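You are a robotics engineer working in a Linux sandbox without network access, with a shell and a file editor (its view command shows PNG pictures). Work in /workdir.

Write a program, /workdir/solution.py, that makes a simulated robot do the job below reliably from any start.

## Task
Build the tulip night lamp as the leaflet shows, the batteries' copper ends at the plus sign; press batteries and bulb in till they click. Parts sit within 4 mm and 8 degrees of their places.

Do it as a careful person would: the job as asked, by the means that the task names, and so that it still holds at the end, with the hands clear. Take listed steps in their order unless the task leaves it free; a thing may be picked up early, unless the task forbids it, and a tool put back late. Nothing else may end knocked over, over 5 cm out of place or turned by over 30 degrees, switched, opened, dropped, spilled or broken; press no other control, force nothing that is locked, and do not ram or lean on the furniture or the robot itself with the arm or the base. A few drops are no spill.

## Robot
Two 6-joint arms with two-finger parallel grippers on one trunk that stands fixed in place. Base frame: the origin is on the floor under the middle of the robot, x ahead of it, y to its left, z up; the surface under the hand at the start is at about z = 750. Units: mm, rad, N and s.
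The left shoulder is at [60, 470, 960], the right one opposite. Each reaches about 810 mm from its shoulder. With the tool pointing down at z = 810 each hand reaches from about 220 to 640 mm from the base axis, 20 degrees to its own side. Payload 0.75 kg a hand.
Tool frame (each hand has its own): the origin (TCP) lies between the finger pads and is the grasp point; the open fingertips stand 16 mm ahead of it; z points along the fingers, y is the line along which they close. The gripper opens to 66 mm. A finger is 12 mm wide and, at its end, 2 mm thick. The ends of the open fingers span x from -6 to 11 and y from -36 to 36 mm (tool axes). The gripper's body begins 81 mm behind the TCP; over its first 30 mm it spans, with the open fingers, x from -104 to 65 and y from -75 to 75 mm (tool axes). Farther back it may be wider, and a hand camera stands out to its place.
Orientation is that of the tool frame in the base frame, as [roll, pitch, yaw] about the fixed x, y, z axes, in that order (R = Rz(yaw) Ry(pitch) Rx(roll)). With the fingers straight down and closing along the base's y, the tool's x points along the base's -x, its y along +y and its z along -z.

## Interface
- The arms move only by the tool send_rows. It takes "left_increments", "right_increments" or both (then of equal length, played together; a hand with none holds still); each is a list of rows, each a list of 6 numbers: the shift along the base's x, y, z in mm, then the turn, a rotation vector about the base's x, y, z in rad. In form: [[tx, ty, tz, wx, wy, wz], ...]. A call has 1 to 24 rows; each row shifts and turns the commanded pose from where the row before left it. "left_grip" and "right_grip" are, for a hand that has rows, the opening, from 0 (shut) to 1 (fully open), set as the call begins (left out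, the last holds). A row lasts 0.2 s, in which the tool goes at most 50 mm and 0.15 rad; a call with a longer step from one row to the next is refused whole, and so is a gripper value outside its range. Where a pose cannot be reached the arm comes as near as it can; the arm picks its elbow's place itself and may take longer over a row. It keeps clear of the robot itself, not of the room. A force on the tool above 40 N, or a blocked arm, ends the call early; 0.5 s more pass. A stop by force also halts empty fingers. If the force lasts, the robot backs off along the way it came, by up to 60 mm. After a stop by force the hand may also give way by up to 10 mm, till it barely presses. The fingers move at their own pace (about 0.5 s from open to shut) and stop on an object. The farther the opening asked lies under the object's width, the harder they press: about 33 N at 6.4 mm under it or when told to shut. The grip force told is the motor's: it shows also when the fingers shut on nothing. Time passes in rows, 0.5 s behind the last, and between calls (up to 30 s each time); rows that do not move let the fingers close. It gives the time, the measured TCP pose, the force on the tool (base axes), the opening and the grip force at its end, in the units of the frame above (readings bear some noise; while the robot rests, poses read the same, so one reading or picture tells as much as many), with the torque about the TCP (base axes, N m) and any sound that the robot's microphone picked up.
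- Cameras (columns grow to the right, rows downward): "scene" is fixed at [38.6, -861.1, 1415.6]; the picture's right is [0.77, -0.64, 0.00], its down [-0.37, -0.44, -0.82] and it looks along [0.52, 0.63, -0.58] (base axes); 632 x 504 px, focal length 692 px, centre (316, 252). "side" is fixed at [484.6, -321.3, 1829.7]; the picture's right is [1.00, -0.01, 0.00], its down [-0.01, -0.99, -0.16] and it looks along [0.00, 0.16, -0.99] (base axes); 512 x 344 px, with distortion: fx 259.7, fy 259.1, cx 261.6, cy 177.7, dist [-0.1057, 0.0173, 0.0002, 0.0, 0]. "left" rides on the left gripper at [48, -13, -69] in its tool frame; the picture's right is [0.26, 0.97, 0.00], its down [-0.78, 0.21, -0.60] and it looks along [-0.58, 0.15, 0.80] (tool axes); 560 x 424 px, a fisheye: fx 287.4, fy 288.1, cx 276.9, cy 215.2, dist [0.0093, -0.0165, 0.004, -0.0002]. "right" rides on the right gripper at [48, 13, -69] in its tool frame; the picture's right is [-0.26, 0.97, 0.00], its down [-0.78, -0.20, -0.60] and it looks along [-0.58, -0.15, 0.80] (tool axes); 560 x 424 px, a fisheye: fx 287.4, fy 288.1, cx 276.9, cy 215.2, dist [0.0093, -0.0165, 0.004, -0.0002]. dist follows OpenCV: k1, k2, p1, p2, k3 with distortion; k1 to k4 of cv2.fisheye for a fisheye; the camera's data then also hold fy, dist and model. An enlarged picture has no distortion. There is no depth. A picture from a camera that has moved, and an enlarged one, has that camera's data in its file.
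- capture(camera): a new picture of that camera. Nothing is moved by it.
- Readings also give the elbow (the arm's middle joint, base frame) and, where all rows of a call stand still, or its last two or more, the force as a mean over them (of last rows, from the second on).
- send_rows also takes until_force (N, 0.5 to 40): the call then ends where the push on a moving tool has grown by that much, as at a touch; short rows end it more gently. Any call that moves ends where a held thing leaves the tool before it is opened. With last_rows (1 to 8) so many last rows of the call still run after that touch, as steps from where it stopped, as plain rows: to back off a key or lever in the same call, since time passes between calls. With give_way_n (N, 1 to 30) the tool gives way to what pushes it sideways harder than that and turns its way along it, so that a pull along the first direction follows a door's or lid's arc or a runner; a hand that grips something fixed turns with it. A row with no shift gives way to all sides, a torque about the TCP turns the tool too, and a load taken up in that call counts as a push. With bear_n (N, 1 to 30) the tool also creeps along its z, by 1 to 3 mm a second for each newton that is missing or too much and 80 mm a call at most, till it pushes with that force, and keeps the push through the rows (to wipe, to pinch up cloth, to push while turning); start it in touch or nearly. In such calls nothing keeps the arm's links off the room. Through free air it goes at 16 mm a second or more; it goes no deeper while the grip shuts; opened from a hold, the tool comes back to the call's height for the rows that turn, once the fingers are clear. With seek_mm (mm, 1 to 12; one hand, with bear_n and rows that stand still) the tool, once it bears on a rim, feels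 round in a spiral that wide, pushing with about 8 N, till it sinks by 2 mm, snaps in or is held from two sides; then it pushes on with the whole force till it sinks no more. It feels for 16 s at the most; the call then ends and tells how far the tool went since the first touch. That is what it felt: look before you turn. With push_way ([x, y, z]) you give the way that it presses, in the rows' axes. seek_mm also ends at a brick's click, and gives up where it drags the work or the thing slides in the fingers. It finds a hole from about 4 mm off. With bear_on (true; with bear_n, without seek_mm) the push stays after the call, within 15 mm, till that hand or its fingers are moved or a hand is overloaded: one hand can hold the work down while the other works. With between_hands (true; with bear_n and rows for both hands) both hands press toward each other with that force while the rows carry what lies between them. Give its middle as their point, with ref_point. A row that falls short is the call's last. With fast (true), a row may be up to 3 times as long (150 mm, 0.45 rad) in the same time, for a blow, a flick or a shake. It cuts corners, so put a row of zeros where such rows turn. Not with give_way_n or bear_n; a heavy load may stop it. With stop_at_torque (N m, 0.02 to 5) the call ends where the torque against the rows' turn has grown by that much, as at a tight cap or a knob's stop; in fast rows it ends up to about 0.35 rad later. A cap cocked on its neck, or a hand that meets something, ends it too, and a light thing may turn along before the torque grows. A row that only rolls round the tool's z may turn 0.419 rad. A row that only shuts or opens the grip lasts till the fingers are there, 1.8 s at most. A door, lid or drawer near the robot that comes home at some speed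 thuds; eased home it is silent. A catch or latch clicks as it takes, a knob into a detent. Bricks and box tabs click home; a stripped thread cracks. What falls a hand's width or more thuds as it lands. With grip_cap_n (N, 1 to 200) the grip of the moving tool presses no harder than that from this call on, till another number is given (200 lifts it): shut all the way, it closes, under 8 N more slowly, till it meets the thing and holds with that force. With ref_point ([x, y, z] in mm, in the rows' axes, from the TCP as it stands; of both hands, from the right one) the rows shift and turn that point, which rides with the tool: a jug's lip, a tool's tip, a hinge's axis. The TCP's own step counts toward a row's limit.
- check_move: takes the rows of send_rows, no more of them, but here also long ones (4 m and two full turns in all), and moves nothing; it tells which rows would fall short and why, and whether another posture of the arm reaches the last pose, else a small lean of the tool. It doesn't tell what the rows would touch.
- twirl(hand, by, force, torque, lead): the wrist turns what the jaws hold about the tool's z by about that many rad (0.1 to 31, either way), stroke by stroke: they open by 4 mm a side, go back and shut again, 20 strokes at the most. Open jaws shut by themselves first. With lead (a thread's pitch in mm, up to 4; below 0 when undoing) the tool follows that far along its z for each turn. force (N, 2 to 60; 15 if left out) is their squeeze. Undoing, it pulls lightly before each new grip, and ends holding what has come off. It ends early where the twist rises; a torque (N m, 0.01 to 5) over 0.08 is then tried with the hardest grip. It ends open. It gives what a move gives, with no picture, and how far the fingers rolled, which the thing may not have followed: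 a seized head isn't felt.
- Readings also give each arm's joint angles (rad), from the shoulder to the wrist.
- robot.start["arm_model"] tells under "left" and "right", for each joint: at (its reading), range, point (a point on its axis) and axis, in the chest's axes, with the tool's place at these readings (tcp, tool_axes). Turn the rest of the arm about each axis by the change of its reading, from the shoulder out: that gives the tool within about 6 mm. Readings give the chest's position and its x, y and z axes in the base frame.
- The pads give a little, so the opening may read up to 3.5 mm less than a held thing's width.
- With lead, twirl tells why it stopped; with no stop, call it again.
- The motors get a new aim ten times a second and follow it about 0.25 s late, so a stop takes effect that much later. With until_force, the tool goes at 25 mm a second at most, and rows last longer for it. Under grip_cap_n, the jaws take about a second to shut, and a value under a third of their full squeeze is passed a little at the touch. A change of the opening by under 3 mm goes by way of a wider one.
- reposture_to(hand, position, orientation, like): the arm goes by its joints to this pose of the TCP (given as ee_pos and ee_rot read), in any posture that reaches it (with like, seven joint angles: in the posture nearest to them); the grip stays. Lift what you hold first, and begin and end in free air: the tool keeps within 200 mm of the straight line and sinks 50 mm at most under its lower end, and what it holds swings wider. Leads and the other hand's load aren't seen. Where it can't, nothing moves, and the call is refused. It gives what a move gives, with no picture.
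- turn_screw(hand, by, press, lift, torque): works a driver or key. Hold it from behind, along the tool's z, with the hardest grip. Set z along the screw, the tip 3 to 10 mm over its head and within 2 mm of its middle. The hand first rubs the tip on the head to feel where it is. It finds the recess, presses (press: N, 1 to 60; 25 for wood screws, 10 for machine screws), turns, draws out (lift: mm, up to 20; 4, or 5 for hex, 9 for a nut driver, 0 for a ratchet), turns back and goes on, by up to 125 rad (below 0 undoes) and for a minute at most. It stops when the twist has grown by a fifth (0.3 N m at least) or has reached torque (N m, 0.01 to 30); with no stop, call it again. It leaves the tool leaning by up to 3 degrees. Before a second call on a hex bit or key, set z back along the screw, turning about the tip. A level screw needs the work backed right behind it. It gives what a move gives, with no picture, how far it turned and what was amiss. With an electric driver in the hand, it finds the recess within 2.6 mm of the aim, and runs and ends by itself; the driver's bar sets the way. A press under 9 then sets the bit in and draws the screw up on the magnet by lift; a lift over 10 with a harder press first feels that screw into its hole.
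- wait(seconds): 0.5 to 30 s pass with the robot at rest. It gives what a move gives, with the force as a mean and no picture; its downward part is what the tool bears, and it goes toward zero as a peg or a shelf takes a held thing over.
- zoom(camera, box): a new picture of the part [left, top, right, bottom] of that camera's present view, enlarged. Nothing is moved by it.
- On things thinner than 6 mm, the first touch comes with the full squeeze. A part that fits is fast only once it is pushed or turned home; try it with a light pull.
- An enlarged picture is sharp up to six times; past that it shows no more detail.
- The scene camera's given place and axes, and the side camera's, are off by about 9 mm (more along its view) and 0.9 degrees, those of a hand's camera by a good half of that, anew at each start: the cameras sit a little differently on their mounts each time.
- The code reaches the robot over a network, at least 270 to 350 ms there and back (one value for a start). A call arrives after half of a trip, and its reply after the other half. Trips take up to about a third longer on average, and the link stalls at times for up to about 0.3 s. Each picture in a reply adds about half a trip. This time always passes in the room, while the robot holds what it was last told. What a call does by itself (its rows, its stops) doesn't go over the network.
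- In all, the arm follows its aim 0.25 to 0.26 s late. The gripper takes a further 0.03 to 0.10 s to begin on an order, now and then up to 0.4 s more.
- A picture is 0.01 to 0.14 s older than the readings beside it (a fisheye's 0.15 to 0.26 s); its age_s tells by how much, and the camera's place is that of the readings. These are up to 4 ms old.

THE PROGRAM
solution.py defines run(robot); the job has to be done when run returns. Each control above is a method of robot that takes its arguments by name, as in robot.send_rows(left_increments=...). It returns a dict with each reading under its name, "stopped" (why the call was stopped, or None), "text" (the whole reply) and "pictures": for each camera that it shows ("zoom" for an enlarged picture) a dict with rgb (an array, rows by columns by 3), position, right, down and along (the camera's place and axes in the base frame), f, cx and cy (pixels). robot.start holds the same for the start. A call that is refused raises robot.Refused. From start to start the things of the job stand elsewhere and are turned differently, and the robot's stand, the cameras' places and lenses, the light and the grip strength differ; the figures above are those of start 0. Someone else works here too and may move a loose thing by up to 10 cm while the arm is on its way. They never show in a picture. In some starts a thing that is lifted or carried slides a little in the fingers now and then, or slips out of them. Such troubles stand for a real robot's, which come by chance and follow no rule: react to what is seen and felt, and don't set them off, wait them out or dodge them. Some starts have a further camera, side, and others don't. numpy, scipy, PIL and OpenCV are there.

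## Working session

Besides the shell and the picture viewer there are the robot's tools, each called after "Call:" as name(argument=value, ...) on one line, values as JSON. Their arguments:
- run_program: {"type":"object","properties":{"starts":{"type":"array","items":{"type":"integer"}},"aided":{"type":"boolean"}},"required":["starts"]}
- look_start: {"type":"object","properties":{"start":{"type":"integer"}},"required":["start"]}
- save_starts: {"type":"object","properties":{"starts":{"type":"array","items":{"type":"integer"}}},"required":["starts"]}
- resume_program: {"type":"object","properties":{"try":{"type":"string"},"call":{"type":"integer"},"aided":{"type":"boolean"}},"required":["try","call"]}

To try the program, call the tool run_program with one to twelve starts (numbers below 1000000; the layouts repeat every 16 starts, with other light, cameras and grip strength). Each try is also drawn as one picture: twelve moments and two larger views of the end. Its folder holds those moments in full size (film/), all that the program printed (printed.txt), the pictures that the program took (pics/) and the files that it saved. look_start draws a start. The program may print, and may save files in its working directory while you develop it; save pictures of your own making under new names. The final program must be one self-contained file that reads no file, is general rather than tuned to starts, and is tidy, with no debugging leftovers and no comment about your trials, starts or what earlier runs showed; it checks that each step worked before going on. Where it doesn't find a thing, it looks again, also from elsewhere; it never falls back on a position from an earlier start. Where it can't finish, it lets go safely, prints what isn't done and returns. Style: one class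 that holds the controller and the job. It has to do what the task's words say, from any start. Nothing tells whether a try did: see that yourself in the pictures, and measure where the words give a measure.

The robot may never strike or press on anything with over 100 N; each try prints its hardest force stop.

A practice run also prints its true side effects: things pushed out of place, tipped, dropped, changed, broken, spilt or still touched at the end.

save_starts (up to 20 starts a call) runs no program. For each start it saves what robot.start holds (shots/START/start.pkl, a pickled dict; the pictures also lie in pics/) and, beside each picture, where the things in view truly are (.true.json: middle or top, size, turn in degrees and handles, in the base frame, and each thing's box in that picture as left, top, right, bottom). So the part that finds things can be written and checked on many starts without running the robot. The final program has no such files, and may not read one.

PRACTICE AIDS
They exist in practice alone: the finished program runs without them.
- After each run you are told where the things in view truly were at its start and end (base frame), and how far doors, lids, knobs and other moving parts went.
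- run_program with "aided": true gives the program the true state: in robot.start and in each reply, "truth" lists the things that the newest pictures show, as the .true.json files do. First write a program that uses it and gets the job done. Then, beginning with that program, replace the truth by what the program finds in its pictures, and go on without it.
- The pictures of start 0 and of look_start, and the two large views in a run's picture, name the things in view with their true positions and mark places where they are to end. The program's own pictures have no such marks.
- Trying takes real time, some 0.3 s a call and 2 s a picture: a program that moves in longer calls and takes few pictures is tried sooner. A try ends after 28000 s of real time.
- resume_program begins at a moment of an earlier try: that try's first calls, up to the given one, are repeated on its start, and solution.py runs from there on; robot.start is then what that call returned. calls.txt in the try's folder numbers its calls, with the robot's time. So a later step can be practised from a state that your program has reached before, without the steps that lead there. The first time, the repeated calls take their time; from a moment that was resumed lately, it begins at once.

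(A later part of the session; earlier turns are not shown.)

```bash
cd /workdir && sed -n 255,560p src/f_job.py
```

```text
    def vantages(self, arm, point, near, far, aside=0.):
        """Free postures from which the camera sees the point past the fingers, each with its strain and its ray."""
        mount, found = self.mount(arm), []
        heading = np.arctan2(*(point - arm.shoulder)[1::-1])
        ranges = [(-2.6, 2.6), (-.5, 1.), (-.4, .4), (-aside, aside), (-.4 - aside / 4, -.35), (near, far)]
        for yaw, tilt, lean, across, down, reach in self.random.uniform(*np.transpose(ranges), (700, 6)):
            R = rot(Z * (heading + yaw)) @ rot([lean, -tilt, 0]) @ DOWN
            ray = R @ mount[:3, :3] @ unit(np.array([across, down, 1]))
            if ray[2] < -.5:
                found.append(Record(T=pose(R, point - reach * ray - R @ mount[:3, 3]), ray=ray, reach=reach))
        tools = np.array([v.T for v in found])
        for v, q, cost in zip(found, inverse(arm.shoulder, tools), strain(arm.shoulder, tools)):
            v.q, v.cost = q, cost
        return [v for v, gap in zip(found, self.clearance(arm, tools, OPEN)) if gap > 20 and v.cost < 4]

    def survey(self, arms):
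        """Yields whole views of the table from above; each further round strays more from the usual lookouts."""
        for stray, arm in product((0, .5, 1), arms):
            self.park(arm.other)
            lookouts = sorted(LOOKOUTS[arm.name], key=lambda y: abs(y - self.tool(arm)[1, 3]))
            for y, tilt in product(lookouts, (0, .3)):
                x, across, yaw = self.random.uniform(-1, 1, 3) * stray * (40, 80, .8)
                R = rot(Z * (.2 * np.arctan2(y - arm.shoulder[1], 240) + yaw)) @ rot(-Y * tilt) @ DOWN
                self.travel(arm, pose(R, (310 + 100 * tilt + x, y + across, 1075)), gap=4)
                yield self.look(arm)

    def detect(self, view, kind, thing=None):
        """Looks closely at the likeliest unexplained patches of a kind's colour; gives the first that is one."""
        shape, others = SHAPES[kind], self.hiding(thing)
        colour, radius, patch = shape.sign
        for rest, headings in shape.rests:
            offset = apply(rest, patch)
            places = [place for place in patches(view, colour, radius, TABLE + offset[2])
                      if unexplained(view, place, colour, others)]
            for place in places[:3]:
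                starts = [pose(p=place) @ turn @ shifted(rest, -offset) for turn in spins(headings)]
                close = self.look(view.arm, np.vstack([apply(T, shape.hull) for T in starts]), 12)
                result = recognise(close, shape, starts, 12 + radius / 4, others, [8, 8, 8, .07, .07, .15])
                self.trace('fit', 'detect', new_thing(kind, starts[0]), result)
                buried = kind in STOCK and apply(result.T, shape.hull)[:, 2].min() < TABLE - 14
                if result.share > SURE and not buried:
                    return result
        return None

    # ------------------------------------------------------------ calibration

    def camera(self, arm, q, error):
        return forward(SHOULDERS[arm.name] + error[12:], q + error[:6]) @ arm.mount @ twist(error[6:12])

    def mismatch(self, sighting, error, T):
        return sighting.weight @ untwist(inv(self.camera(sighting.arm, sighting.q, error) @ sighting.seen) @ T)

    def adjust(self):
        """Solves for both arms' joint offsets, camera mounts and shoulders, and for the landmarks' places."""
        marks = list({id(s.mark): s.mark for s in self.sightings}.values())

        def unpack(x):
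            errors = {arm.name: error for arm, error in zip(self.arms, x[:30].reshape(2, 15) * ERROR_SPREADS)}
            return errors, {id(mark): shifted(spin(yaw), (a, b, TABLE))
                            for mark, (a, b, yaw) in zip(marks, x[30:].reshape(-1, 3))}

        def residuals(x):
            errors, places = unpack(x)
            return np.concatenate([x[:30]] + [self.mismatch(s, errors[s.arm.name], places[id(s.mark)])
                                              for s in self.sightings])

        start = [arm.error / ERROR_SPREADS for arm in self.arms] + [np.r_[m.T[:2, 3], yaw_of(m.T)] for m in marks]
        solved = least_squares(residuals, np.concatenate(start), method='lm', ftol=1e-4)
        errors, places = unpack(solved.x)
        for arm in self.arms:
            arm.error = errors[arm.name]
            arm.shoulder = SHOULDERS[arm.name] + arm.error[12:]
        for mark in marks:
            mark.T = places[id(mark)]
        self.discord = 2 * solved.cost

    def note_sighting(self, thing, result):
        """Adds a sighting; if it contradicts the arm's earlier ones of that landmark, it replaces them."""
        view, noise = result.view, result.doubt + np.diag([.4] * 3 + [.003] * 3) ** 2
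        sighting = Record(arm=view.arm, q=view.q, kind=thing.kind, mark=thing.mark, seen=inv(view.T) @ result.T,
                          weight=np.linalg.cholesky(inv(noise)).T)
        before = self.discord
        self.sightings.append(sighting)
        self.adjust()
        self.trace('sighting', self.discord - before)
        if self.discord > before + 25:
            self.sightings = [s for s in self.sightings if s.arm is not view.arm or s.kind != thing.kind] + [sighting]
            sighting.mark = thing.mark = Record(T=result.T)
            self.adjust()
        thing.T = thing.mark.T

    def sensitivity(self, arm, q, T):
        """How a sighting of a landmark at T changes with each of the arm's errors and with the landmark's place."""
        sighting = Record(arm=arm, q=q, seen=inv(self.camera(arm, q, arm.error)) @ T, weight=np.diag([2.] * 3 + [200.] * 3))
        return np.array([self.mismatch(sighting, arm.error + d * ERROR_SPREADS * 1e-3, T) * 1e3 for d in np.eye(15)[:12]]
                        + [sighting.weight[i] * size for i, size in ((0, 100), (1, 100), (5, 1))]).T

    def landmark(self, arm, kind):
        """Finds a large thing before the arm is calibrated."""
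        for view in self.survey([arm]):
            result = self.detect(view, kind)
            if result:
                thing = new_thing(kind, result.T)
                thing.mark = Record(T=result.T)
                self.note_sighting(thing, result)
                return thing
        raise RuntimeError(f'the {kind} was not found')

    def calibrate(self, arm, thing, count):
        """Looks at a landmark from the postures that tell most about the arm's errors."""
        for _ in range(count + 7):
            rates = [self.sensitivity(arm, s.q, s.mark.T) for s in self.sightings if s.arm is arm]
            doubt = inv(np.eye(15) + sum(J.T @ J for J in rates))
            options = [v for v in self.vantages(arm, thing.T[:3, 3], 230, 450, .5)
                       if thing.T[0, 3] + v.ray[0] * 90 / v.ray[2] > 270]
            for v in options:
                J = self.sensitivity(arm, v.q - arm.error[:6], thing.T)
                v.spread = J @ doubt @ J.T
                v.worth = np.linalg.slogdet(np.eye(6) + v.spread)[1] - .6 * abs(v.q - self.joints(arm)).max()
            if not options:
                return
            best = max(options, key=lambda v: v.worth)
            fresh = not any(s.arm is arm and s.mark is thing.mark for s in self.sightings)
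            error = np.clip(np.sqrt(np.trace(best.spread[:3, :3])), 25 if fresh else 8, 45)
            self.travel(arm, best.T)
            view, spreads = self.look_at(arm, [thing], error), [error] * 3 + [error / 200] * 3
            result = recognise(view, thing.shape, [thing.T], error, [], spreads)
            self.trace('fit', 'cal', thing, result)
            if result.share < SURE:
                result = self.detect(self.look(arm), thing.kind)
            if result:
                self.note_sighting(thing, result)
            if sum(s.arm is arm and s.mark is thing.mark for s in self.sightings) >= count:
                return

    # ------------------------------------------------------------ finding things

    def take_stock(self):
        """Calibrates both arms and finds everything on the table."""
        right, left = self.arms
        self.foot = self.landmark(right, 'foot')
        self.calibrate(right, self.foot, 6)
        self.board = self.landmark(left, 'board')
        self.calibrate(left, self.board, 4)
        self.calibrate(left, self.foot, 2)
        self.board.T = self.board.mark.T
        leaflet, scores = new_thing('leaflet', LEAFLET_PLACES[0]), 0
        self.lamp = [self.foot]
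        self.things += [self.foot, self.board, leaflet] + [new_thing('tulip', self.board.T @ pose(p=p)) for p in RACK]
        for view in self.survey([left, right]):
            scores += likeness(coarser(view, leaflet.T[:3, 3], 4), leaflet.shape, LEAFLET_PLACES, 10)
            leaflet.T = LEAFLET_PLACES[np.argmax(scores)]
            for kind in STOCK:
                while kind in self.missing() and (result := self.detect(view, kind)):
                    self.things.append(new_thing(kind, result.T))
            if not self.missing():
                break
        else:
            raise RuntimeError('not found: ' + ', '.join(self.missing()))
        self.things = [thing for thing in self.things if thing.kind != 'unseen']
        self.floor = TABLE + 12
        self.find(self.foot)

    def of_kind(self, kind):
        return [thing for thing in self.things if thing.kind == kind]

    def missing(self):
        return [kind for kind, count in STOCK.items() if len(self.of_kind(kind)) < count]

    def put(self, thing, T):
        """Notes a thing's pose, with the least turn that its symmetry allows; the parts of the lamp keep together."""
        T = max(T @ np.array(spins(thing.shape.turns)), key=lambda P: (P * thing.T)[:3, :3].sum())
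        change = T @ inv(thing.T)
        for part in self.lamp if self.built(thing) else [thing]:
            part.T = change @ part.T

    def built(self, thing):
        return any(thing is part for part in self.lamp)

    def track(self, view, thing, error):
        """Refines the pose of a thing that is about where it was; tells whether it is, or None if in doubt."""
        spreads = ON_TABLE if self.built(thing) else LOOSE
        result = fit([view] + thing.views, thing.shape, thing.T, error, spreads, self.hiding(thing))
        self.trace('fit', 'track', thing, result)
        if result.share > FAIR:
            self.put(thing, result.T)
            return True
        return False if result.share < GONE and result.count > 25 else None

    def face(self, thing):
        """Brings a free camera close over a thing, with a clear line of sight from a new side."""
        point, options = middle_of(thing), []
        near, steep = 110 + thing.shape.radius, {'foot': .97, 'tulip': .7}.get(thing.kind, .85)
        for far, arm in product((90, 260), [arm for arm in self.arms if arm.load is None]):
            for v in self.vantages(arm, point, near, near + far) if far == 90 or not options else []:
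                line = point - v.ray * np.linspace(thing.shape.radius, v.reach, 16)[:, None]
                hidden = room(np.c_[line, np.linspace(.6 * thing.shape.radius, 5, 16)], self.besides(thing), 0).min() < 0
                stale = sum(5 * max(0, .9 - angle(v.ray, point - view.T[:3, 3])) + (view.arm is not arm)
                            for view in thing.views)
                effort = .3 * v.cost + .4 * abs(v.q - self.joints(arm)).max() + arm.parked + (arm.name == 'left')
                options.append((effort + 6 * abs(v.ray[2] + steep) + 4 * hidden + stale + v.reach / 100, arm, v))
        if not options:
            raise RuntimeError(f'the {thing.kind} is out of sight')
        _, arm, best = min(options, key=lambda option: option[0])
        self.park(arm.other)
        self.travel(arm, best.T, gap=OPEN)
        return arm

    def find(self, thing):
        """Makes sure where a thing is, a slim one from two sides, and searches the table if it is not there."""
        for attempt in range(6):
            thing.views = []
            view = self.look_at(self.face(thing), [thing], 20)
            result = recognise(view, thing.shape, [thing.T], 12, self.hiding(thing), LOOSE)
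            self.trace('fit', 'find', thing, result)
            if result.share > SURE - .04 * attempt:
                self.put(thing, result.T)
                if np.ptp(thing.shape.hull[:, 0]) > 50:
                    return
                thing.views = [view]
                view = self.look_at(self.face(thing), [thing], 14)
                if self.track(view, thing, 8):
                    return thing.views.append(view)
            result = self.detect(self.look(view.arm), thing.kind, thing)
            if attempt and not result:
                free = [arm for arm in self.arms if arm.load is None]
                result = next(filter(None, (self.detect(view, thing.kind, thing) for view in self.survey(free))), None)
            if result:
                self.put(thing, result.T)
        raise RuntimeError(f'the {thing.kind} was lost')

    def find_lamp(self, busy):
        """Has the other arm find the foot anew, and then the dome or else the deck, whose holes tell the heading."""
        self.park(busy)
        self.find(self.foot)
        for part in [part for part in self.lamp if part.kind in ('deck', 'dome')][-1:]:
            self.find(part)
        self.park(busy.other)

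    # ------------------------------------------------------------ planning a move

    def ease(self, thing, T, height, skew=0.):
        """For each arm and hold: its cost with the part at T and height mm above, the tool's pose and the opening.

        With a skew, the fingers come down askew around a lying part and turn it as they close.
        """
        ways, things = HANDLING[thing.kind].holds, self.besides(thing)
        if thing.shape.turns == ROUND:
            T = pose(frame(T[:3, 2], Z + .01 * X), T[:3, 3])
        poses = T @ pose(rot(X * skew), ways[0].point) @ pose(p=-ways[0].point) @ np.array(spins(thing.shape.turns))
        tools = (poses @ np.array([hold.T for hold in ways])[:, None]).reshape(-1, 4, 4)
        gaps = [min(OPEN, hold.gap + 32 * abs(np.tan(skew))) for hold in ways]
        found = []
        for arm in self.arms:
            costs = strain(arm.shoulder, tools) + strain(arm.shoulder, shifted(tools, Z * height)) + 8 * abs(skew)
            costs[(tools[:, 2, 2] > .05) | (abs(tools[:, 2, 1]) > .45)] = np.inf
            usable = np.flatnonzero(costs < np.inf)
            if len(usable):
                own = np.array([gripper(arm.name, round(gap)) for gap in gaps])[usable // len(poses)]
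                balls = arm_balls(arm.shoulder, tools[usable], own)
                sizes = balls[..., 3]
                costs[usable] += 3 * np.maximum(0, .2 * sizes - room(balls, things, enough=10)).max(1)
                costs[usable] += 4 * np.max([np.maximum(0, 1 - room(balls + (0, 0, lift, 0), things) / (3 + .6 * sizes))
                                             for lift in (4, 35)], (0, 2)) ** 2
            for hold, gap, row, options in zip(ways, gaps, costs.reshape(len(ways), -1), tools.reshape(len(ways), -1, 4, 4)):
                cost = row.min() + sum(plan.arm is arm and plan.hold is hold for plan in thing.failures)
                found.append(Record(arm=arm, hold=hold, gap=gap, cost=cost, tool=options[row.argmin()]))
        return found

    def free_spots(self, thing):
        """Yields a few spots, of the table or the board, where a part has room and both arms reach it."""
        edge = min(apply(large.T, large.shape.hull)[:, 0].min() for large in (self.foot, self.board))
        extent = norm(apply(resting(thing.shape), thing.shape.hull)[:, :2], axis=1).max()
        size = max(34, extent + 6)
        spots = np.array(list(product(np.arange(edge + size - 9, 560, 15), range(-300, 301, 15), [TABLE])))
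        spots[:, 2] += 8 * (abs(apply(inv(self.board.T), spots)[:, :2]) < np.array([110, 75]) - extent).all(1)
        around = spots[:, None] + np.array([turn[:3, 0] * size * k / 3 for turn in spins(12) for k in (1, 2, 3)]) + 3 * Z
        free = room(np.dstack([around, np.zeros(around.shape[:2])]), self.besides(thing), 0, 3).min(1) > 2
        tall = room(np.c_[spots + 95 * Z, np.zeros(len(spots))], self.besides(thing), 0, 110)
        far = np.max([norm(spots[:, :2] - shoulder[:2], axis=1) for shoulder in SHOULDERS.values()], 0)
        merit = .7 * tall - np.maximum(far, 560) - 1000 * ~free
        for _ in range(4):
            spot = spots[merit.argmax()]
            yield spot
            merit[norm(spots - spot, axis=1) < 60] = -np.inf
            if not free[merit.argmax()]:
                return

    def stopovers(self, thing):
        """Poses in which a part could rest on the free spots."""
        return [shifted(turn @ resting(thing.shape), spot) for spot in self.free_spots(thing) for turn in spins(6)]

    def choose(self, thing, goal, taking=None):
        """How to move a part next: straight to its goal, or first to a stopover if that is much easier.

        Ways of taking it that are given are good for the move to a stopover only.
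        """
        style = HANDLING[thing.kind]

        def plan(taking, placing, final, extra=0.):
            a, b = min(zip(taking, placing), key=lambda pair: pair[0].cost + pair[1].cost + pair[0].hold.cost)
            return Record(arm=a.arm, hold=a.hold, gap=a.gap, cost=a.cost + b.cost + a.hold.cost + extra, final=final,
                          grasp=inv(thing.T) @ a.tool, goal=b.tool @ inv(a.hold.T))

        here, placing = self.ease(thing, thing.T, style.reach_in + 25), self.ease(thing, goal, style.hover)
        best, taking = plan(here, placing, True), taking or here
```

```bash
cd /workdir && cat src/e_reach.py x_ring.py trace.py r1.py
```

```text
# ---------------------------------------------------------------- the gripper and the room around it

OPEN = 66.
FINGER = [np.array([(x, y, z) for z, across, through in sections for x in across for y in through], float)
          for sections in ([(16, (-5, 10), (0, 2.5)), (-32, (-21, 20), (5.5, 24)), (-54, (-26, 22), (8, 25))],
                           [(-34, (0, 22), (5.5, 24)), (-42, (0, 28), (6, 25)), (-50, (0, 28), (7, 25)),
                            (-66, (-24, 21), (8, 25))])]


def blend(points, count):
    """Points along all straight lines between the given ones."""
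    share = np.linspace(0, 1, count)[:, None, None, None]
    return (points[:, None] * share + points[None] * (1 - share)).reshape(-1, points.shape[1])


def finger_mask(lens, mount, gap, size):
    """The pixels of a hand's camera that its fingers or its lens's rim cover."""
    mask = np.ones(size, np.uint8)
    cv2.circle(mask, tuple(int(c) for c in lens.centre), 296, 0, -1)
    for corners, side in product(FINGER, (-1, 1)):
        pixels = project(lens, apply(inv(mount), blend((corners + Y * gap / 2) * (1, side, 1), 7)))
        cv2.fillConvexPoly(mask, cv2.convexHull(np.round(pixels).astype(np.int32)), 1)
    return cv2.dilate(mask, np.ones((5, 5), np.uint8)).astype(np.float32)


@lru_cache
def gripper(hand, gap):
    """Balls (x, y, z, radius) that fill the gripper, in the tool's axes."""
    finger = []
    for back in (1, 4, 8, 13, 20, 30, 42, 58, 76):
        inner, outer = .117 * back, min(2.2 + .47 * back, 26)
        r = (outer - inner) / 2
        row = np.linspace(max(-5.5 - .29 * back, -25) + r, min(10.5 + .22 * back, 26) - r, 5 if back < 10 else 3)
        finger += [(x, gap / 2 + inner + r, 16 - back, r) for x in row]
    body = [(x, y, -92, 14) for x in (-10, 10) for y in range(-63, 64, 21)]
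    body += [(x, y, z, 19) for x, z in ((-50, -116), (-72, -119), (-89, -109)) for y in (-10, 10)]
    body += [(x, 13 if hand == 'right' else -13, z, r) for x, z, r in ((51, -80, 16), (30, -87, 10))]
    body += [(-10, 0, -120, 32), (-6, 0, -160, 38), (0, 0, -200, 42)]
    return np.vstack([finger, np.array(finger) * (1, -1, 1, 1), body])


def arm_balls(shoulder, tools, balls):
    """For each tool pose, the tool's balls and those of the forearm, in the base frame."""
    q = inverse(shoulder, tools)
    elbows = shoulder + Rotation.from_euler('ZY', q[:, :2]).apply(UPPER_ARM)
    forearm = np.linspace(tools[:, :3, 3] - HAND * tools[:, :3, 2], elbows, 6, axis=1)[:, 1:]
    centres = np.concatenate([balls[..., :3] @ tools[:, :3, :3].swapaxes(1, 2) + tools[:, None, :3, 3], forearm], 1)
    sizes = np.c_[np.broadcast_to(balls[..., 3], (len(q), balls.shape[-2])), np.full((len(q), 5), 42)]
    return np.dstack([centres, sizes])


def room(balls, things, floor=TABLE, enough=30.):
    """Each ball's gap to the floor and the things, as far as it is not more than enough."""
    centres, sizes = balls[..., :3].reshape(-1, 3), balls[..., 3].ravel()
    gaps = np.minimum(centres[:, 2] - sizes - floor, enough)
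    for thing in things:
        hull = apply(thing.T, thing.shape.hull)
        close = np.flatnonzero(np.maximum(hull.min(0) - centres, centres - hull.max(0)).max(1) < gaps + sizes)
        local = apply(inv(thing.T), centres[close])
        for part in thing.shape.pieces if len(close) else []:
            near = norm(local - part.centre, axis=1) - part.radius < gaps[close] + sizes[close]
            gaps[close[near]] = np.minimum(gaps[close[near]], distance(part, local[near]) - sizes[close[near]])
    return gaps.reshape(balls.shape[:-1])


def strain(shoulder, T):
    """How awkward a tool pose is for an arm; infinite means out of reach."""
    q = inverse(shoulder, T)
    stretch = norm(T[..., :3, 3] - HAND * T[..., :3, 2] - shoulder, axis=-1)
    spare = np.minimum(q - LOWEST, HIGHEST - q)
    cost = ((np.maximum(0, stretch - 555) / 25) ** 2 + 2 * (np.maximum(0, 1 - spare / .35) ** 2).sum(-1)
            + .1 * q[..., 3] ** 2 + .05 * q[..., 5] ** 2)
    return np.where((stretch > 596) | (spare.min(-1) < 0), np.inf, cost)


def dead_band(shoulder, q):
    """How far each joint's aim runs ahead of it before it moves."""
    T, _, points = chain(shoulder, q)
    lever = np.hypot(*(points[3] + 80 * T[:3, 2] - shoulder)[:2])
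    return np.array([3, 6 + lever / 52, 6.2, 3.8, 4, 2.6]) / 1000


def slant(shoulder, T):
    """A way down to a pose on which none of the three big joints rests: the joints' rates and the shift."""
    J = jacobian(shoulder, inverse(shoulder, T), T[:3, 3] - HAND * T[:3, 2])[:3, :3]
    levers = norm(J, axis=0)
    down = np.linalg.solve(J, -Z) * levers
    rates = np.where(down < -1e-6, -1, 1) * np.maximum(abs(down), .3) / levers
    return rates, J @ rates


def sweep(shoulder, vias, step):
    """Joint angles through the vias, setting off and stopping gently, with at most step mm from one to the next."""
    path = []
    for a, b in zip(vias, vias[1:]):
        poses = [forward(shoulder, q) for q in np.linspace(a, b, 7)]
        length = 6 * max(norm(step_between(A, B) * [1, 1, 1, 260, 260, 260]) for A, B in zip(poses, poses[1:]))
        count = int(np.ceil(length / step)) + 2 if length > .1 else 0
        pace = np.minimum(np.minimum(np.arange(count), np.arange(count)[::-1]) + 1, 3)
        path += [a + (b - a) * share for share in np.cumsum(pace) / max(1, pace.sum())]
    return path


# ---------------------------------------------------------------- ways to hold the parts


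def holds(width, point, depth, leans, openings=(12, 6), headings=(0,)):
    """Tool poses in a part's frame that pinch it at a point, so deep along the fingers.

    At a lean of 0 the fingers point down the part's axis; a positive lean lowers the camera. Each lean, in
    degrees, comes with its cost.
    """
    found = []
    for (lean, cost), (rank, opening), heading in product(leans.items(), enumerate(openings), headings):
        R = rot(Z * np.radians(heading)) @ rot(-Y * np.radians(lean)) @ DOWN
        found.append(Record(T=pose(R, point - R @ (2.5, 0, depth)), point=point, width=width,
                            gap=min(OPEN, width + opening), cost=cost + 1.5 * rank))
    return found


def handling(ways, reach_in, entry, hover, mouth=0, stop=-2, push=0, within=1., squeeze=200, shut=0., give=6,
             soft=False):
    """How a part is handled.

    The fingers go reach_in mm straight down around it. It is carried to its seat no lower than hover mm above it,
    begins to enclose other parts at the height mouth, goes straight down from the height entry and is aimed at
    the height stop. push is the most force its click may take, and it has to be within so many mm of the seat's
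    axis. The fingers press with at most squeeze N and shut to a share of its width; the opening may then read
    give mm less than that width. A soft part is squashed.
    """
    return Record(holds=ways, reach_in=reach_in, entry=entry, hover=hover, mouth=mouth, stop=stop, push=push,
                  within=within, squeeze=squeeze, shut=shut, give=give, soft=soft)


def battery_holds():
    return [hold for tilt, depth in ((0, 11), (15, 12), (30, 13.5), (45, 15))
            for hold in holds(14, Z * 0, depth, {lean + way * tilt: (tilt / 25) ** 2
                                                 for lean in (-90, 90) for way in (-1, 1)})]


def ring_holds():
    """The ring is pinched across its tube, beside the bow, or less well across tube and bow."""
    return [hold for tilt, depth, cost in ((0, 9, 0), (15, 10.5, .2), (30, 12.5, 2))
            for width, y, headings, extra in ((27, 2.5, (90, 270), 0), (37, -5, (0, 180), 2.5))
            for hold in holds(width, np.array([0, y, 8]), depth, {-tilt: 1.5 * cost + extra, tilt: cost + extra},
                              headings=headings)]


BULB_LEANS = {45: 1, 55: 0, 65: .2, 75: 1, 90: 1.5, 110: 1, 130: 2, -45: 4, -60: 3, -75: 2.5, -90: 1.5, -110: 1, -130: 2}
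TULIP_LEANS = {0: .6, 15: .1, 25: 0, 33: .1, 40: .5, 48: 2.5, 57: 4, 70: 6}
HANDLING = {
    'battery': handling(battery_holds(), 14, 14, 45, push=30, within=.6),
    'deck': handling(holds(55.6, Z * 16, 10, {0: .3, 12: 0, 24: .5, 36: 2}, (11,), range(0, 120, 15)), 18, 16, 40),
    'bulb': handling(holds(16, Z * 35, 12.5, BULB_LEANS), 14, 17, 42, push=30),
    'tulip': handling(holds(25, Z * 91, 7, TULIP_LEANS, (11, 5)), 26, 26, 134, mouth=110,
                      squeeze=12, give=17, soft=True),
    'dome': handling(holds(15.8, Z * 157, 7, {0: 1, 12: .3, 22: 0, 32: .4, 42: 1.5}, (20,)), 22, 12, 138,
                     mouth=114, within=1.2),
    'ring': handling(ring_holds(), 16, 28, 52, stop=1, within=.7, squeeze=8, shut=.925, soft=True),
}
def variant(name):
    width,point,headings,gap={'A':(26,(0,2.5,8),(90,270),24),'B':(26,(0,2.5,8),(90,270),22.5),'C':(44,(0,-17.5,8),(90,270),40.5),'D':(35,(0,-4.5,8),(0,180),32),'E':(44,(0,-17.5,8),(90,270),38.5)}[name]
    ways=[hold for tilt, depth, cost in ((0, 9, 0), (15, 10.5, .2), (30, 12.5, 2)) for hold in holds(width, np.array(point), depth, {-tilt: 1.5 * cost, tilt: cost},(13,7), headings=headings)]
    return handling(ways,16,28,52,stop=1,within=.7,squeeze=10,shut=gap/width,give=9,soft=True)
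def build(s):
    s.take_stock(); dome,ring=s.loose('dome'),s.loose('ring'); s.dump()
    lamp=s.lamp; foot=s.foot; s.find(dome)
    if dome.T[2,2]>.995: dome.T=pose(p=dome.T[:3,3])
    k=int(abs(s.arms[0].q[0])*1000)%5; names='ABCDE'[k:]+'ABCDE'[:k]
    s.find_lamp=lambda busy:None
    for name in names:
        HANDLING['ring']=variant(name); s.say('#### variant',name); s.finds=0; s.surveys=0; ring.failures=[]; s.lamp=[dome]
        try:
            for k in range(3):
                ring.seat=dome.T@pose(p=Z*143); s.find(ring)
                plan=min((s.choose(ring,dome.T@spin(a)@pose(p=Z*143)) for a in (0,1.57,3.14,4.71)),key=lambda p:p.cost); s.trace('plan',ring,plan)
                if plan.cost>25: break
                if s.pick(ring,plan) and s.place(ring,plan,dome if plan.final else None) and plan.final:
                    view=s.look_at(plan.arm,[ring,dome],8); s.track(view,dome,3); goal=dome.T@inv(dome.T)@plan.goal; seen=s.track(view,ring,4)
                    s.say('checked',seen,np.array(misplacement(ring.shape,ring.T,plan.goal)),[(t['centre'],t['yaw'],t['tilt']) for t in s.spy.truth if 'ring' in t['name'] or 'clear dome' in t['name']])
                    s.find(ring); s.say('-- off')
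                    here=s.ease(ring,ring.T,40); best=None
                    for via in s.stopovers(ring):
                        a,b=min(zip(here,s.ease(ring,via,50)),key=lambda p:p[0].cost+p[1].cost+p[0].hold.cost)
                        p=Record(arm=a.arm,hold=a.hold,gap=a.gap,cost=a.cost+b.cost+a.hold.cost,final=False,grasp=inv(ring.T)@a.tool,goal=b.tool@inv(a.hold.T))
                        best=p if best is None or p.cost<best.cost else best
                    s.trace('plan',ring,best)
                    if s.pick(ring,best): s.place(ring,best,None)
                    break
        except Exception: traceback.print_exc(file=LOG)
    s.lamp=lamp; del s.find_lamp; s.surveys=0
    deck=s.loose('deck'); s.install(deck, s.foot, pose(p=Z * 30))
    s.foot.kind, s.foot.shape = 'lamp', SHAPES['lamp']
    s.install(s.loose('bulb'), deck, pose(p=Z * 10))
    for hole in sorted(DECK_HOLES, key=lambda hole: -norm(apply(deck.T, hole) - SHOULDERS['right'])):
        s.install(s.loose('tulip'), deck, pose(p=hole + Z * 6))
Dev.build=build
import pickle, time, traceback
np.set_printoptions(precision=1,suppress=True,linewidth=200,legacy='1.25')
KIND={'wooden lamp foot':'foot','green moss deck':'deck','pink chenille tulip':'tulip','clear dome':'dome','pink bow ring':'ring','teal battery':'battery','plug-in bulb':'bulb','tulip board':'board'}
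LOG=open('log.txt','w'); MAXFINDS=7; MAXSURVEY=26
DEG=np.array([1,1,1,57.3,57.3,57.3])
class Spy:
    def __init__(s,robot): s.r=robot; s.start=robot.start; s.Refused=robot.Refused; s.n=0; s.truth=robot.start.get('truth',[]); s.clock=0
    def __getattr__(s,k):
        def call(**a):
            r=getattr(s.r,k)(**a); s.n+=1; s.clock=r.get('clock',s.clock)
            if r.get('pictures') and 'truth' in r: s.truth=r['truth']
            return r
        return call
def drawn(r,i=0,size=360):
    v,e=r.scaled[i],r.edges[i]; k=max(1,int(900/v.tone.shape[0]))
    im=cv2.resize((255*(np.clip(v.tone,0,255)/255)**.8).astype(np.uint8),None,fx=k,fy=k,interpolation=cv2.INTER_CUBIC)
    if e is None: return cv2.resize(im,(size,size))
    uv=pixels_of(v,apply(shifted(r.T,r.slips[i]),e.points))
    c=((uv.min(0)+uv.max(0))/2*k); q=max(np.ptp(uv,axis=0).max()*k*.7,30); z=size/2/q
    im=cv2.warpAffine(im,np.array([[z,0,size/2-c[0]*z],[0,z,size/2-c[1]*z]]),(size,size),flags=cv2.INTER_LINEAR)
    for p,g in zip(uv,e.good): cv2.circle(im,tuple(int(round(x)) for x in (((p+.5)*k-.5)-c)*z+size/2),1,(0,255,255) if g else (255,0,0),-1)
    return im
Base=LampBuilder
class Dev(Base):
    def __init__(s,robot):
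        s.spy=Spy(robot); global RESUME; RESUME=None
        if robot.start['clock']>1:
            import glob
            q=np.r_[joints_read('right',robot.start),joints_read('left',robot.start)]
            c=[(np.abs(np.concatenate([a['q'] for a in pickle.load(open(f,'rb'))['arms']])-q).max(),-int(f.split('/')[3][:3]),f) for f in glob.glob('/workdir/runs/*/state_*.pkl') if int(f.split('/')[3][:3])>=15]
            RESUME=min(c,key=lambda x:(round(x[0],3),x[1]))[2]; print(RESUME,min(c)[0],file=LOG)
        if RESUME: s.spy.start=dict(robot.start,pictures=pickle.load(open('/workdir/shots/0/start.pkl','rb'))['pictures'])
        s.views=[]; s.k=0; Base.__init__(s,s.spy); Dev.me=s
    def say(s,*a): print('[%d %.0fs]'%(s.spy.n,s.spy.clock),*a,flush=True,file=LOG)
    def versus(s,kind,T):
        c=apply(T,SHAPES[kind].middle); t=[t for t in s.spy.truth if KIND.get(t['name'])==kind.replace('lamp','foot')]
        if not t: return ''
        t=min(t,key=lambda t:np.linalg.norm(t['centre']-c)); return 'vs %s'%(c-t['centre'])
    def save(s,tag,r):
        s.k+=1; im=drawn(r); cv2.putText(im,'%d %s %.2f'%(s.spy.n,tag,r.share),(4,14),0,.5,(255,255,0)); cv2.imwrite('f%03d_%03d_%s.jpg'%(s.spy.n,s.k,tag.replace(' ','_')),im[...,::-1])
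    def trace(s,tag,*a):
        if tag=='send':
            arm,rows=a; r=s.reply; rest=r['text']
            snd=[l for l in rest.split('\n') if 'heard' in l.lower()]
            if r['stopped'] or snd: s.say('  !',arm.name,str(r['stopped'])[:90],r.get('heard'),'F',np.array(r[arm.name+'_force']))
            if getattr(s,'loud',0): s.say('    mv',arm.name[0],np.sum(rows,0)*DEG,'->',s.tool(arm)[:3,3],'F',np.array(r[arm.name+'_force']),'gap %.1f'%arm.gap,'g%.1f'%r[arm.name+'_grip_force'])
        elif tag=='look':
            v=a[0]; s.views.append(dict(n=s.spy.n,hand=v.arm.name,q=v.q,T=v.T,gap=v.arm.gap,error=v.arm.error,truth=s.spy.truth,things=[(t.kind,t.T) for t in s.things],held=[(a.name,a.held) for a in s.arms if a.load]))
        elif tag=='fit':
            why,t,r=a; s.say('fit',why,t.kind,'%.2f'%r.share,'moved',step_between(t.T,r.T)*DEG,s.versus(t.kind,r.T)); s.save(why+' '+t.kind,r)
        elif tag=='tip':
            if norm(a[0])>1.5: s.say(tag,a[0])
        elif tag=='landmark': s.say(tag,a[0],[('%.2f'%r.share,r.T[:3,3]) for r,v in a[1]])
        elif tag=='candidates':
            s.say(tag,a[0],[('%.2f'%r.share,apply(r.T,SHAPES[a[0]].middle)) for r in a[1]])
            for r in a[1][:STOCK.get(a[0],1)+1]: s.save('cand '+a[0],r)
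        elif tag=='plan':
            t,p=a; s.say('plan',t.kind,t.T[:3,3],p.arm.name,'cost %.1f'%p.cost,'final' if p.final else 'via %s'%p.goal[:3,3],'lean %.0f'%np.degrees(np.arctan2(-p.hold.T[2,0],-p.hold.T[2,2])),'gap %.0f'%p.gap)
        else: s.say(tag,*[round(float(x),2) if isinstance(x,(float,np.floating)) else x for x in a])
    def take_stock(s):
        if RESUME: return s.restore()
        Base.take_stock(s)
        for a in s.arms: s.say(a.name,a.error*([57.3]*6+[1]*3+[57.3]*3+[1]*3))
        s.say('things',' '.join('%s%s'%(t.kind,t.T[:3,3].round()) for t in s.things)); s.say('cpu',time.process_time())
    def pick(s,*a):
        s.loud=1; r=Base.pick(s,*a); s.loud=0; s.say('picked',r); return r
    def place(s,*a):
        s.loud=1; r=Base.place(s,*a); s.loud=0; s.say('placed',r); return r
    def install(s,t,*a):
        done=[d for d in getattr(s,'done',[]) if d.kind==t.kind]
        if done:
            s.done=[d for d in s.done if d is not done[0]]; s.lamp.append(done[0]); return
        s.dump(); s.finds=0; s.say('=== install',t.kind)
        return Base.install(s,t,*a)
    def find(s,t):
        s.finds=getattr(s,'finds',0)+1
        if s.finds>MAXFINDS: raise Exception('dev abort')
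        return Base.find(s,t)
    def survey(s,arms):
        for v in Base.survey(s,arms):
            s.surveys=getattr(s,'surveys',0)+1
            if s.surveys>MAXSURVEY: raise Exception('dev abort')
            yield v
    def dump(s):
        pickle.dump(dict(arms=[{k:v for k,v in vars(a).items() if k not in('other','load')} for a in s.arms],rng=s.random,things=[(t.kind,t.T,([i for i,p in enumerate(s.lamp) if t is p]+[0])[0]) for t in s.things]),open('state_%03d.pkl'%s.spy.n,'wb'))
    def restore(s):
        st=pickle.load(open(RESUME,'rb')); s.spy.n=int(RESUME[-7:-4]); s.random=st['rng']
        for a,d in zip(s.arms,st['arms']): vars(a).update(d)
        s.read(s.spy.start); s.things=[new_thing(k,T) for k,T,_ in st['things']]; s.foot=(s.of_kind('foot')+s.of_kind('lamp'))[0]; s.board=s.of_kind('board')[0]; s.lamp=[s.foot]; s.floor=TABLE+12
        s.foot.kind,s.foot.shape='foot',SHAPES['foot']
        s.done=[t for i,t in sorted(((x[2],t) for x,t in zip(st['things'],s.things) if x[2]),key=lambda p:p[0])]
LampBuilder=Dev
plain=run
def run(robot):
    try: plain(robot)
    except Exception: print(traceback.format_exc()[-60:]); traceback.print_exc(file=LOG)
    Dev.me.say('end cpu',time.process_time()); pickle.dump(Dev.me.views,open('views.pkl','wb'))
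import glob,re,sys,collections
out=collections.defaultdict(list)
for f in sorted(glob.glob('runs/%s*/log.txt'%sys.argv[1])):
    txt=open(f).read().split('=== install')[0]
    for seg in txt.split('#### variant ')[1:]:
        name=seg[0]; o=[]; L=seg.split('\n'); last=None
        for i,l in enumerate(L):
            if ' plan ' in l: o.append('|%s%s%s'%(re.search(r'\] (right|left) cost',l)[1][0],re.search(r'lean (\S+)',l)[1],'' if 'final' in l else '*'))
            elif ' mv ' in l: last=l
            elif 'picked' in l: o.append('P'+('(%s %s)'%tuple(last.split()[-2:]) if 'True' in l else '-'))
            elif 'seated' in l: o.append('s%.0f/%.0f'%tuple(map(float,l.split()[4:6])))
            elif 'placed False' in l: o.append('X')
            elif 'lost' in l and 'ring [' in l: o.append('LOST')
            elif 'left the tool' in l: o.append('!')
            elif 'passed its limit' in l: o.append('F!')
            elif 'slid' in l: o.append('slid')
            elif 'checked' in l: o.append('OK'+re.search(r'checked \S+ (\[.*?\])',l)[1].replace(' ','/').replace('//','/'))
            elif '-- off' in l: o.append('off:')
            elif l.startswith(('Exception','Runtime','Value','Index')): o.append(l[:20])
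        out[name].append(f[14:16]+' '+' '.join(o))
for k in sorted(out): print('==',k); print('\n'.join(out[k]))
```

```bash
cd /workdir && python3 r1.py 024; python3 r1.py 023 | head -3; ls runs | grep 023; cat build.py
```

```text
== A
49 Exception: dev abort
50 |r-0 P- |r-0 ! P(24.2 g1.5) s1/2 OK[1.4/0.5] off: |r-0* slid LOST P-
51 |r30 ! P(23.9 g2.2) slid s21/9 ! LOST X |r-15 ! P(24.2 g2.1) X |r15 ! ! ! LOST P-
52 |r-0 ! P(23.8 g2.2) s2/2 OK[1./1.5] off: |r15* LOST P-
53 |r-0 ! slid LOST P- |r-15 ! LOST P- |r-0 ! slid P(24.2 g0.0) LOST X
54 Exception: dev abort
55 |r-0 ! P(24.0 g1.8) ! LOST s9/1 X Exception: dev abort
57 |r-0 ! P(24.7 g1.8) s3/0 OK[1.2/1.5] off: |r-0* P-
59 |l-15* ! P(23.8 g2.1) s2/1 |r15 ! P(24.7 g2.0) X |r15 ! P(24.8 g2.0) X
60 |r-0 slid P(24.6 g2.8) ! LOST s24/1 X |r-0
61 |r-0 P(24.5 g2.5) ! LOST s22/0 X Exception: dev abort
63 Exception: dev abort
== B
49 Exception: dev abort
50 Exception: dev abort
51 |r15 ! ! ! LOST P- |r-15 ! P(22.6 g4.2) ! LOST X |r15 ! ! ! LOST P-
52 Exception: dev abort
53 |r-0 P(22.7 g3.9) ! LOST s18/0 X Exception: dev abort
54 Exception: dev abort
55 Exception: dev abort
57 |r-0 P- |r15 LOST P- Exception: dev abort
59 |r15 ! slid LOST P- |r-0 ! ! ! LOST P- |r-15 ! P-
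60 RuntimeError: the ri
61 Exception: dev abort
63 |r15 P(23.4 g3.1) ! LOST s4/1 X Exception: dev abort
== C
49 Exception: dev abort
50 Exception: dev abort
51 |r15 ! P(40.7 g1.9) X |r15 ! P(40.2 g2.3) ! LOST X |r-15 ! ! P(40.6 g1.5) X
52 Exception: dev abort
53 Exception: dev abort
54 |r15 ! P(40.8 g0.9) s1/1 OK[1.2/0.8] off: |r-0* ! ! slid LOST P-
55 Exception: dev abort
57 Exception: dev abort
59 |r15 ! P(40.8 g1.0) X |r-15 ! ! LOST P- |r15 ! LOST P-
60 RuntimeError: the ri
61 |r-0 ! P(40.9 g1.4) slid s11/40 X |r-0 ! LOST P- |r15 ! P(40.7 g1.9) s60/1 slid slid slid s12/7 X
63 Exception: dev abort
== D
49 Exception: dev abort
50 Exception: dev abort
51 |r15 ! P(31.7 g2.0) X |r15 P(32.1 g1.9) X |r15 ! slid P(31.9 g1.6) X
52 Exception: dev abort
53 Exception: dev abort
54 Exception: dev abort
55 Exception: dev abort
57 Exception: dev abort
59 |r30 ! slid P(32.0 g1.6) X |r15 P(32.2 g1.2) X |r-0 ! P(32.2 g1.5) X
60 F! F! RuntimeError: the ri
61 |r-0 ! P(32.3 g2.0) X |r-15 ! LOST P- |r15 ! slid P(31.9 g1.4) slid s49/0 slid X
63 Exception: dev abort
== E
49 |r-0 ! P(39.1 g2.2) slid s17/24 slid slid s11/42 F! F! F! X Exception: dev abort
50 Exception: dev abort
51 |r15 ! P(38.9 g3.2) ! LOST X |r-0 ! P(38.9 g3.1) X |r15 ! ! LOST P-
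52 Exception: dev abort
53 |r-0 P- |r-15 P- |r-0 P-
54 Exception: dev abort
55 Exception: dev abort
57 Exception: dev abort
59 |r-0 ! P(38.1 g2.5) slid s23/48 slid s16/49 F! X |r-0
60 |r15 P(39.0 g2.3) slid s26/37 slid slid s16/4 LOST X |r-0 P- Exception: dev abort
61 |r-0 ! ! LOST P- |r-0 ! ! LOST P- |r15 ! P(38.5 g2.8) X
63 Exception: dev abort
023_start32
023_start33
023_start34
023_start36
023_start37
023_start38
023_start39
023_start40
023_start42
023_start45
023_start46
023_start47
import glob,sys
def source(skip=()):
    return '\n'.join(open(f).read().rstrip('\n')+'\n' for f in sorted(glob.glob('/workdir/src/*.py')) if not any(s in f for s in skip))
def load():
    import types
    m=types.ModuleType('S'); src=source(); open('/workdir/pics/S.py','w').write(src); exec(compile(src,'/workdir/pics/S.py','exec'),m.__dict__); return m
if __name__=='__main__':
    src=source()
    if len(sys.argv)>1: src+='\n\n'+'\n'.join(open(f).read() for f in sys.argv[1:])
    open('/workdir/solution.py','w').write(src)
```

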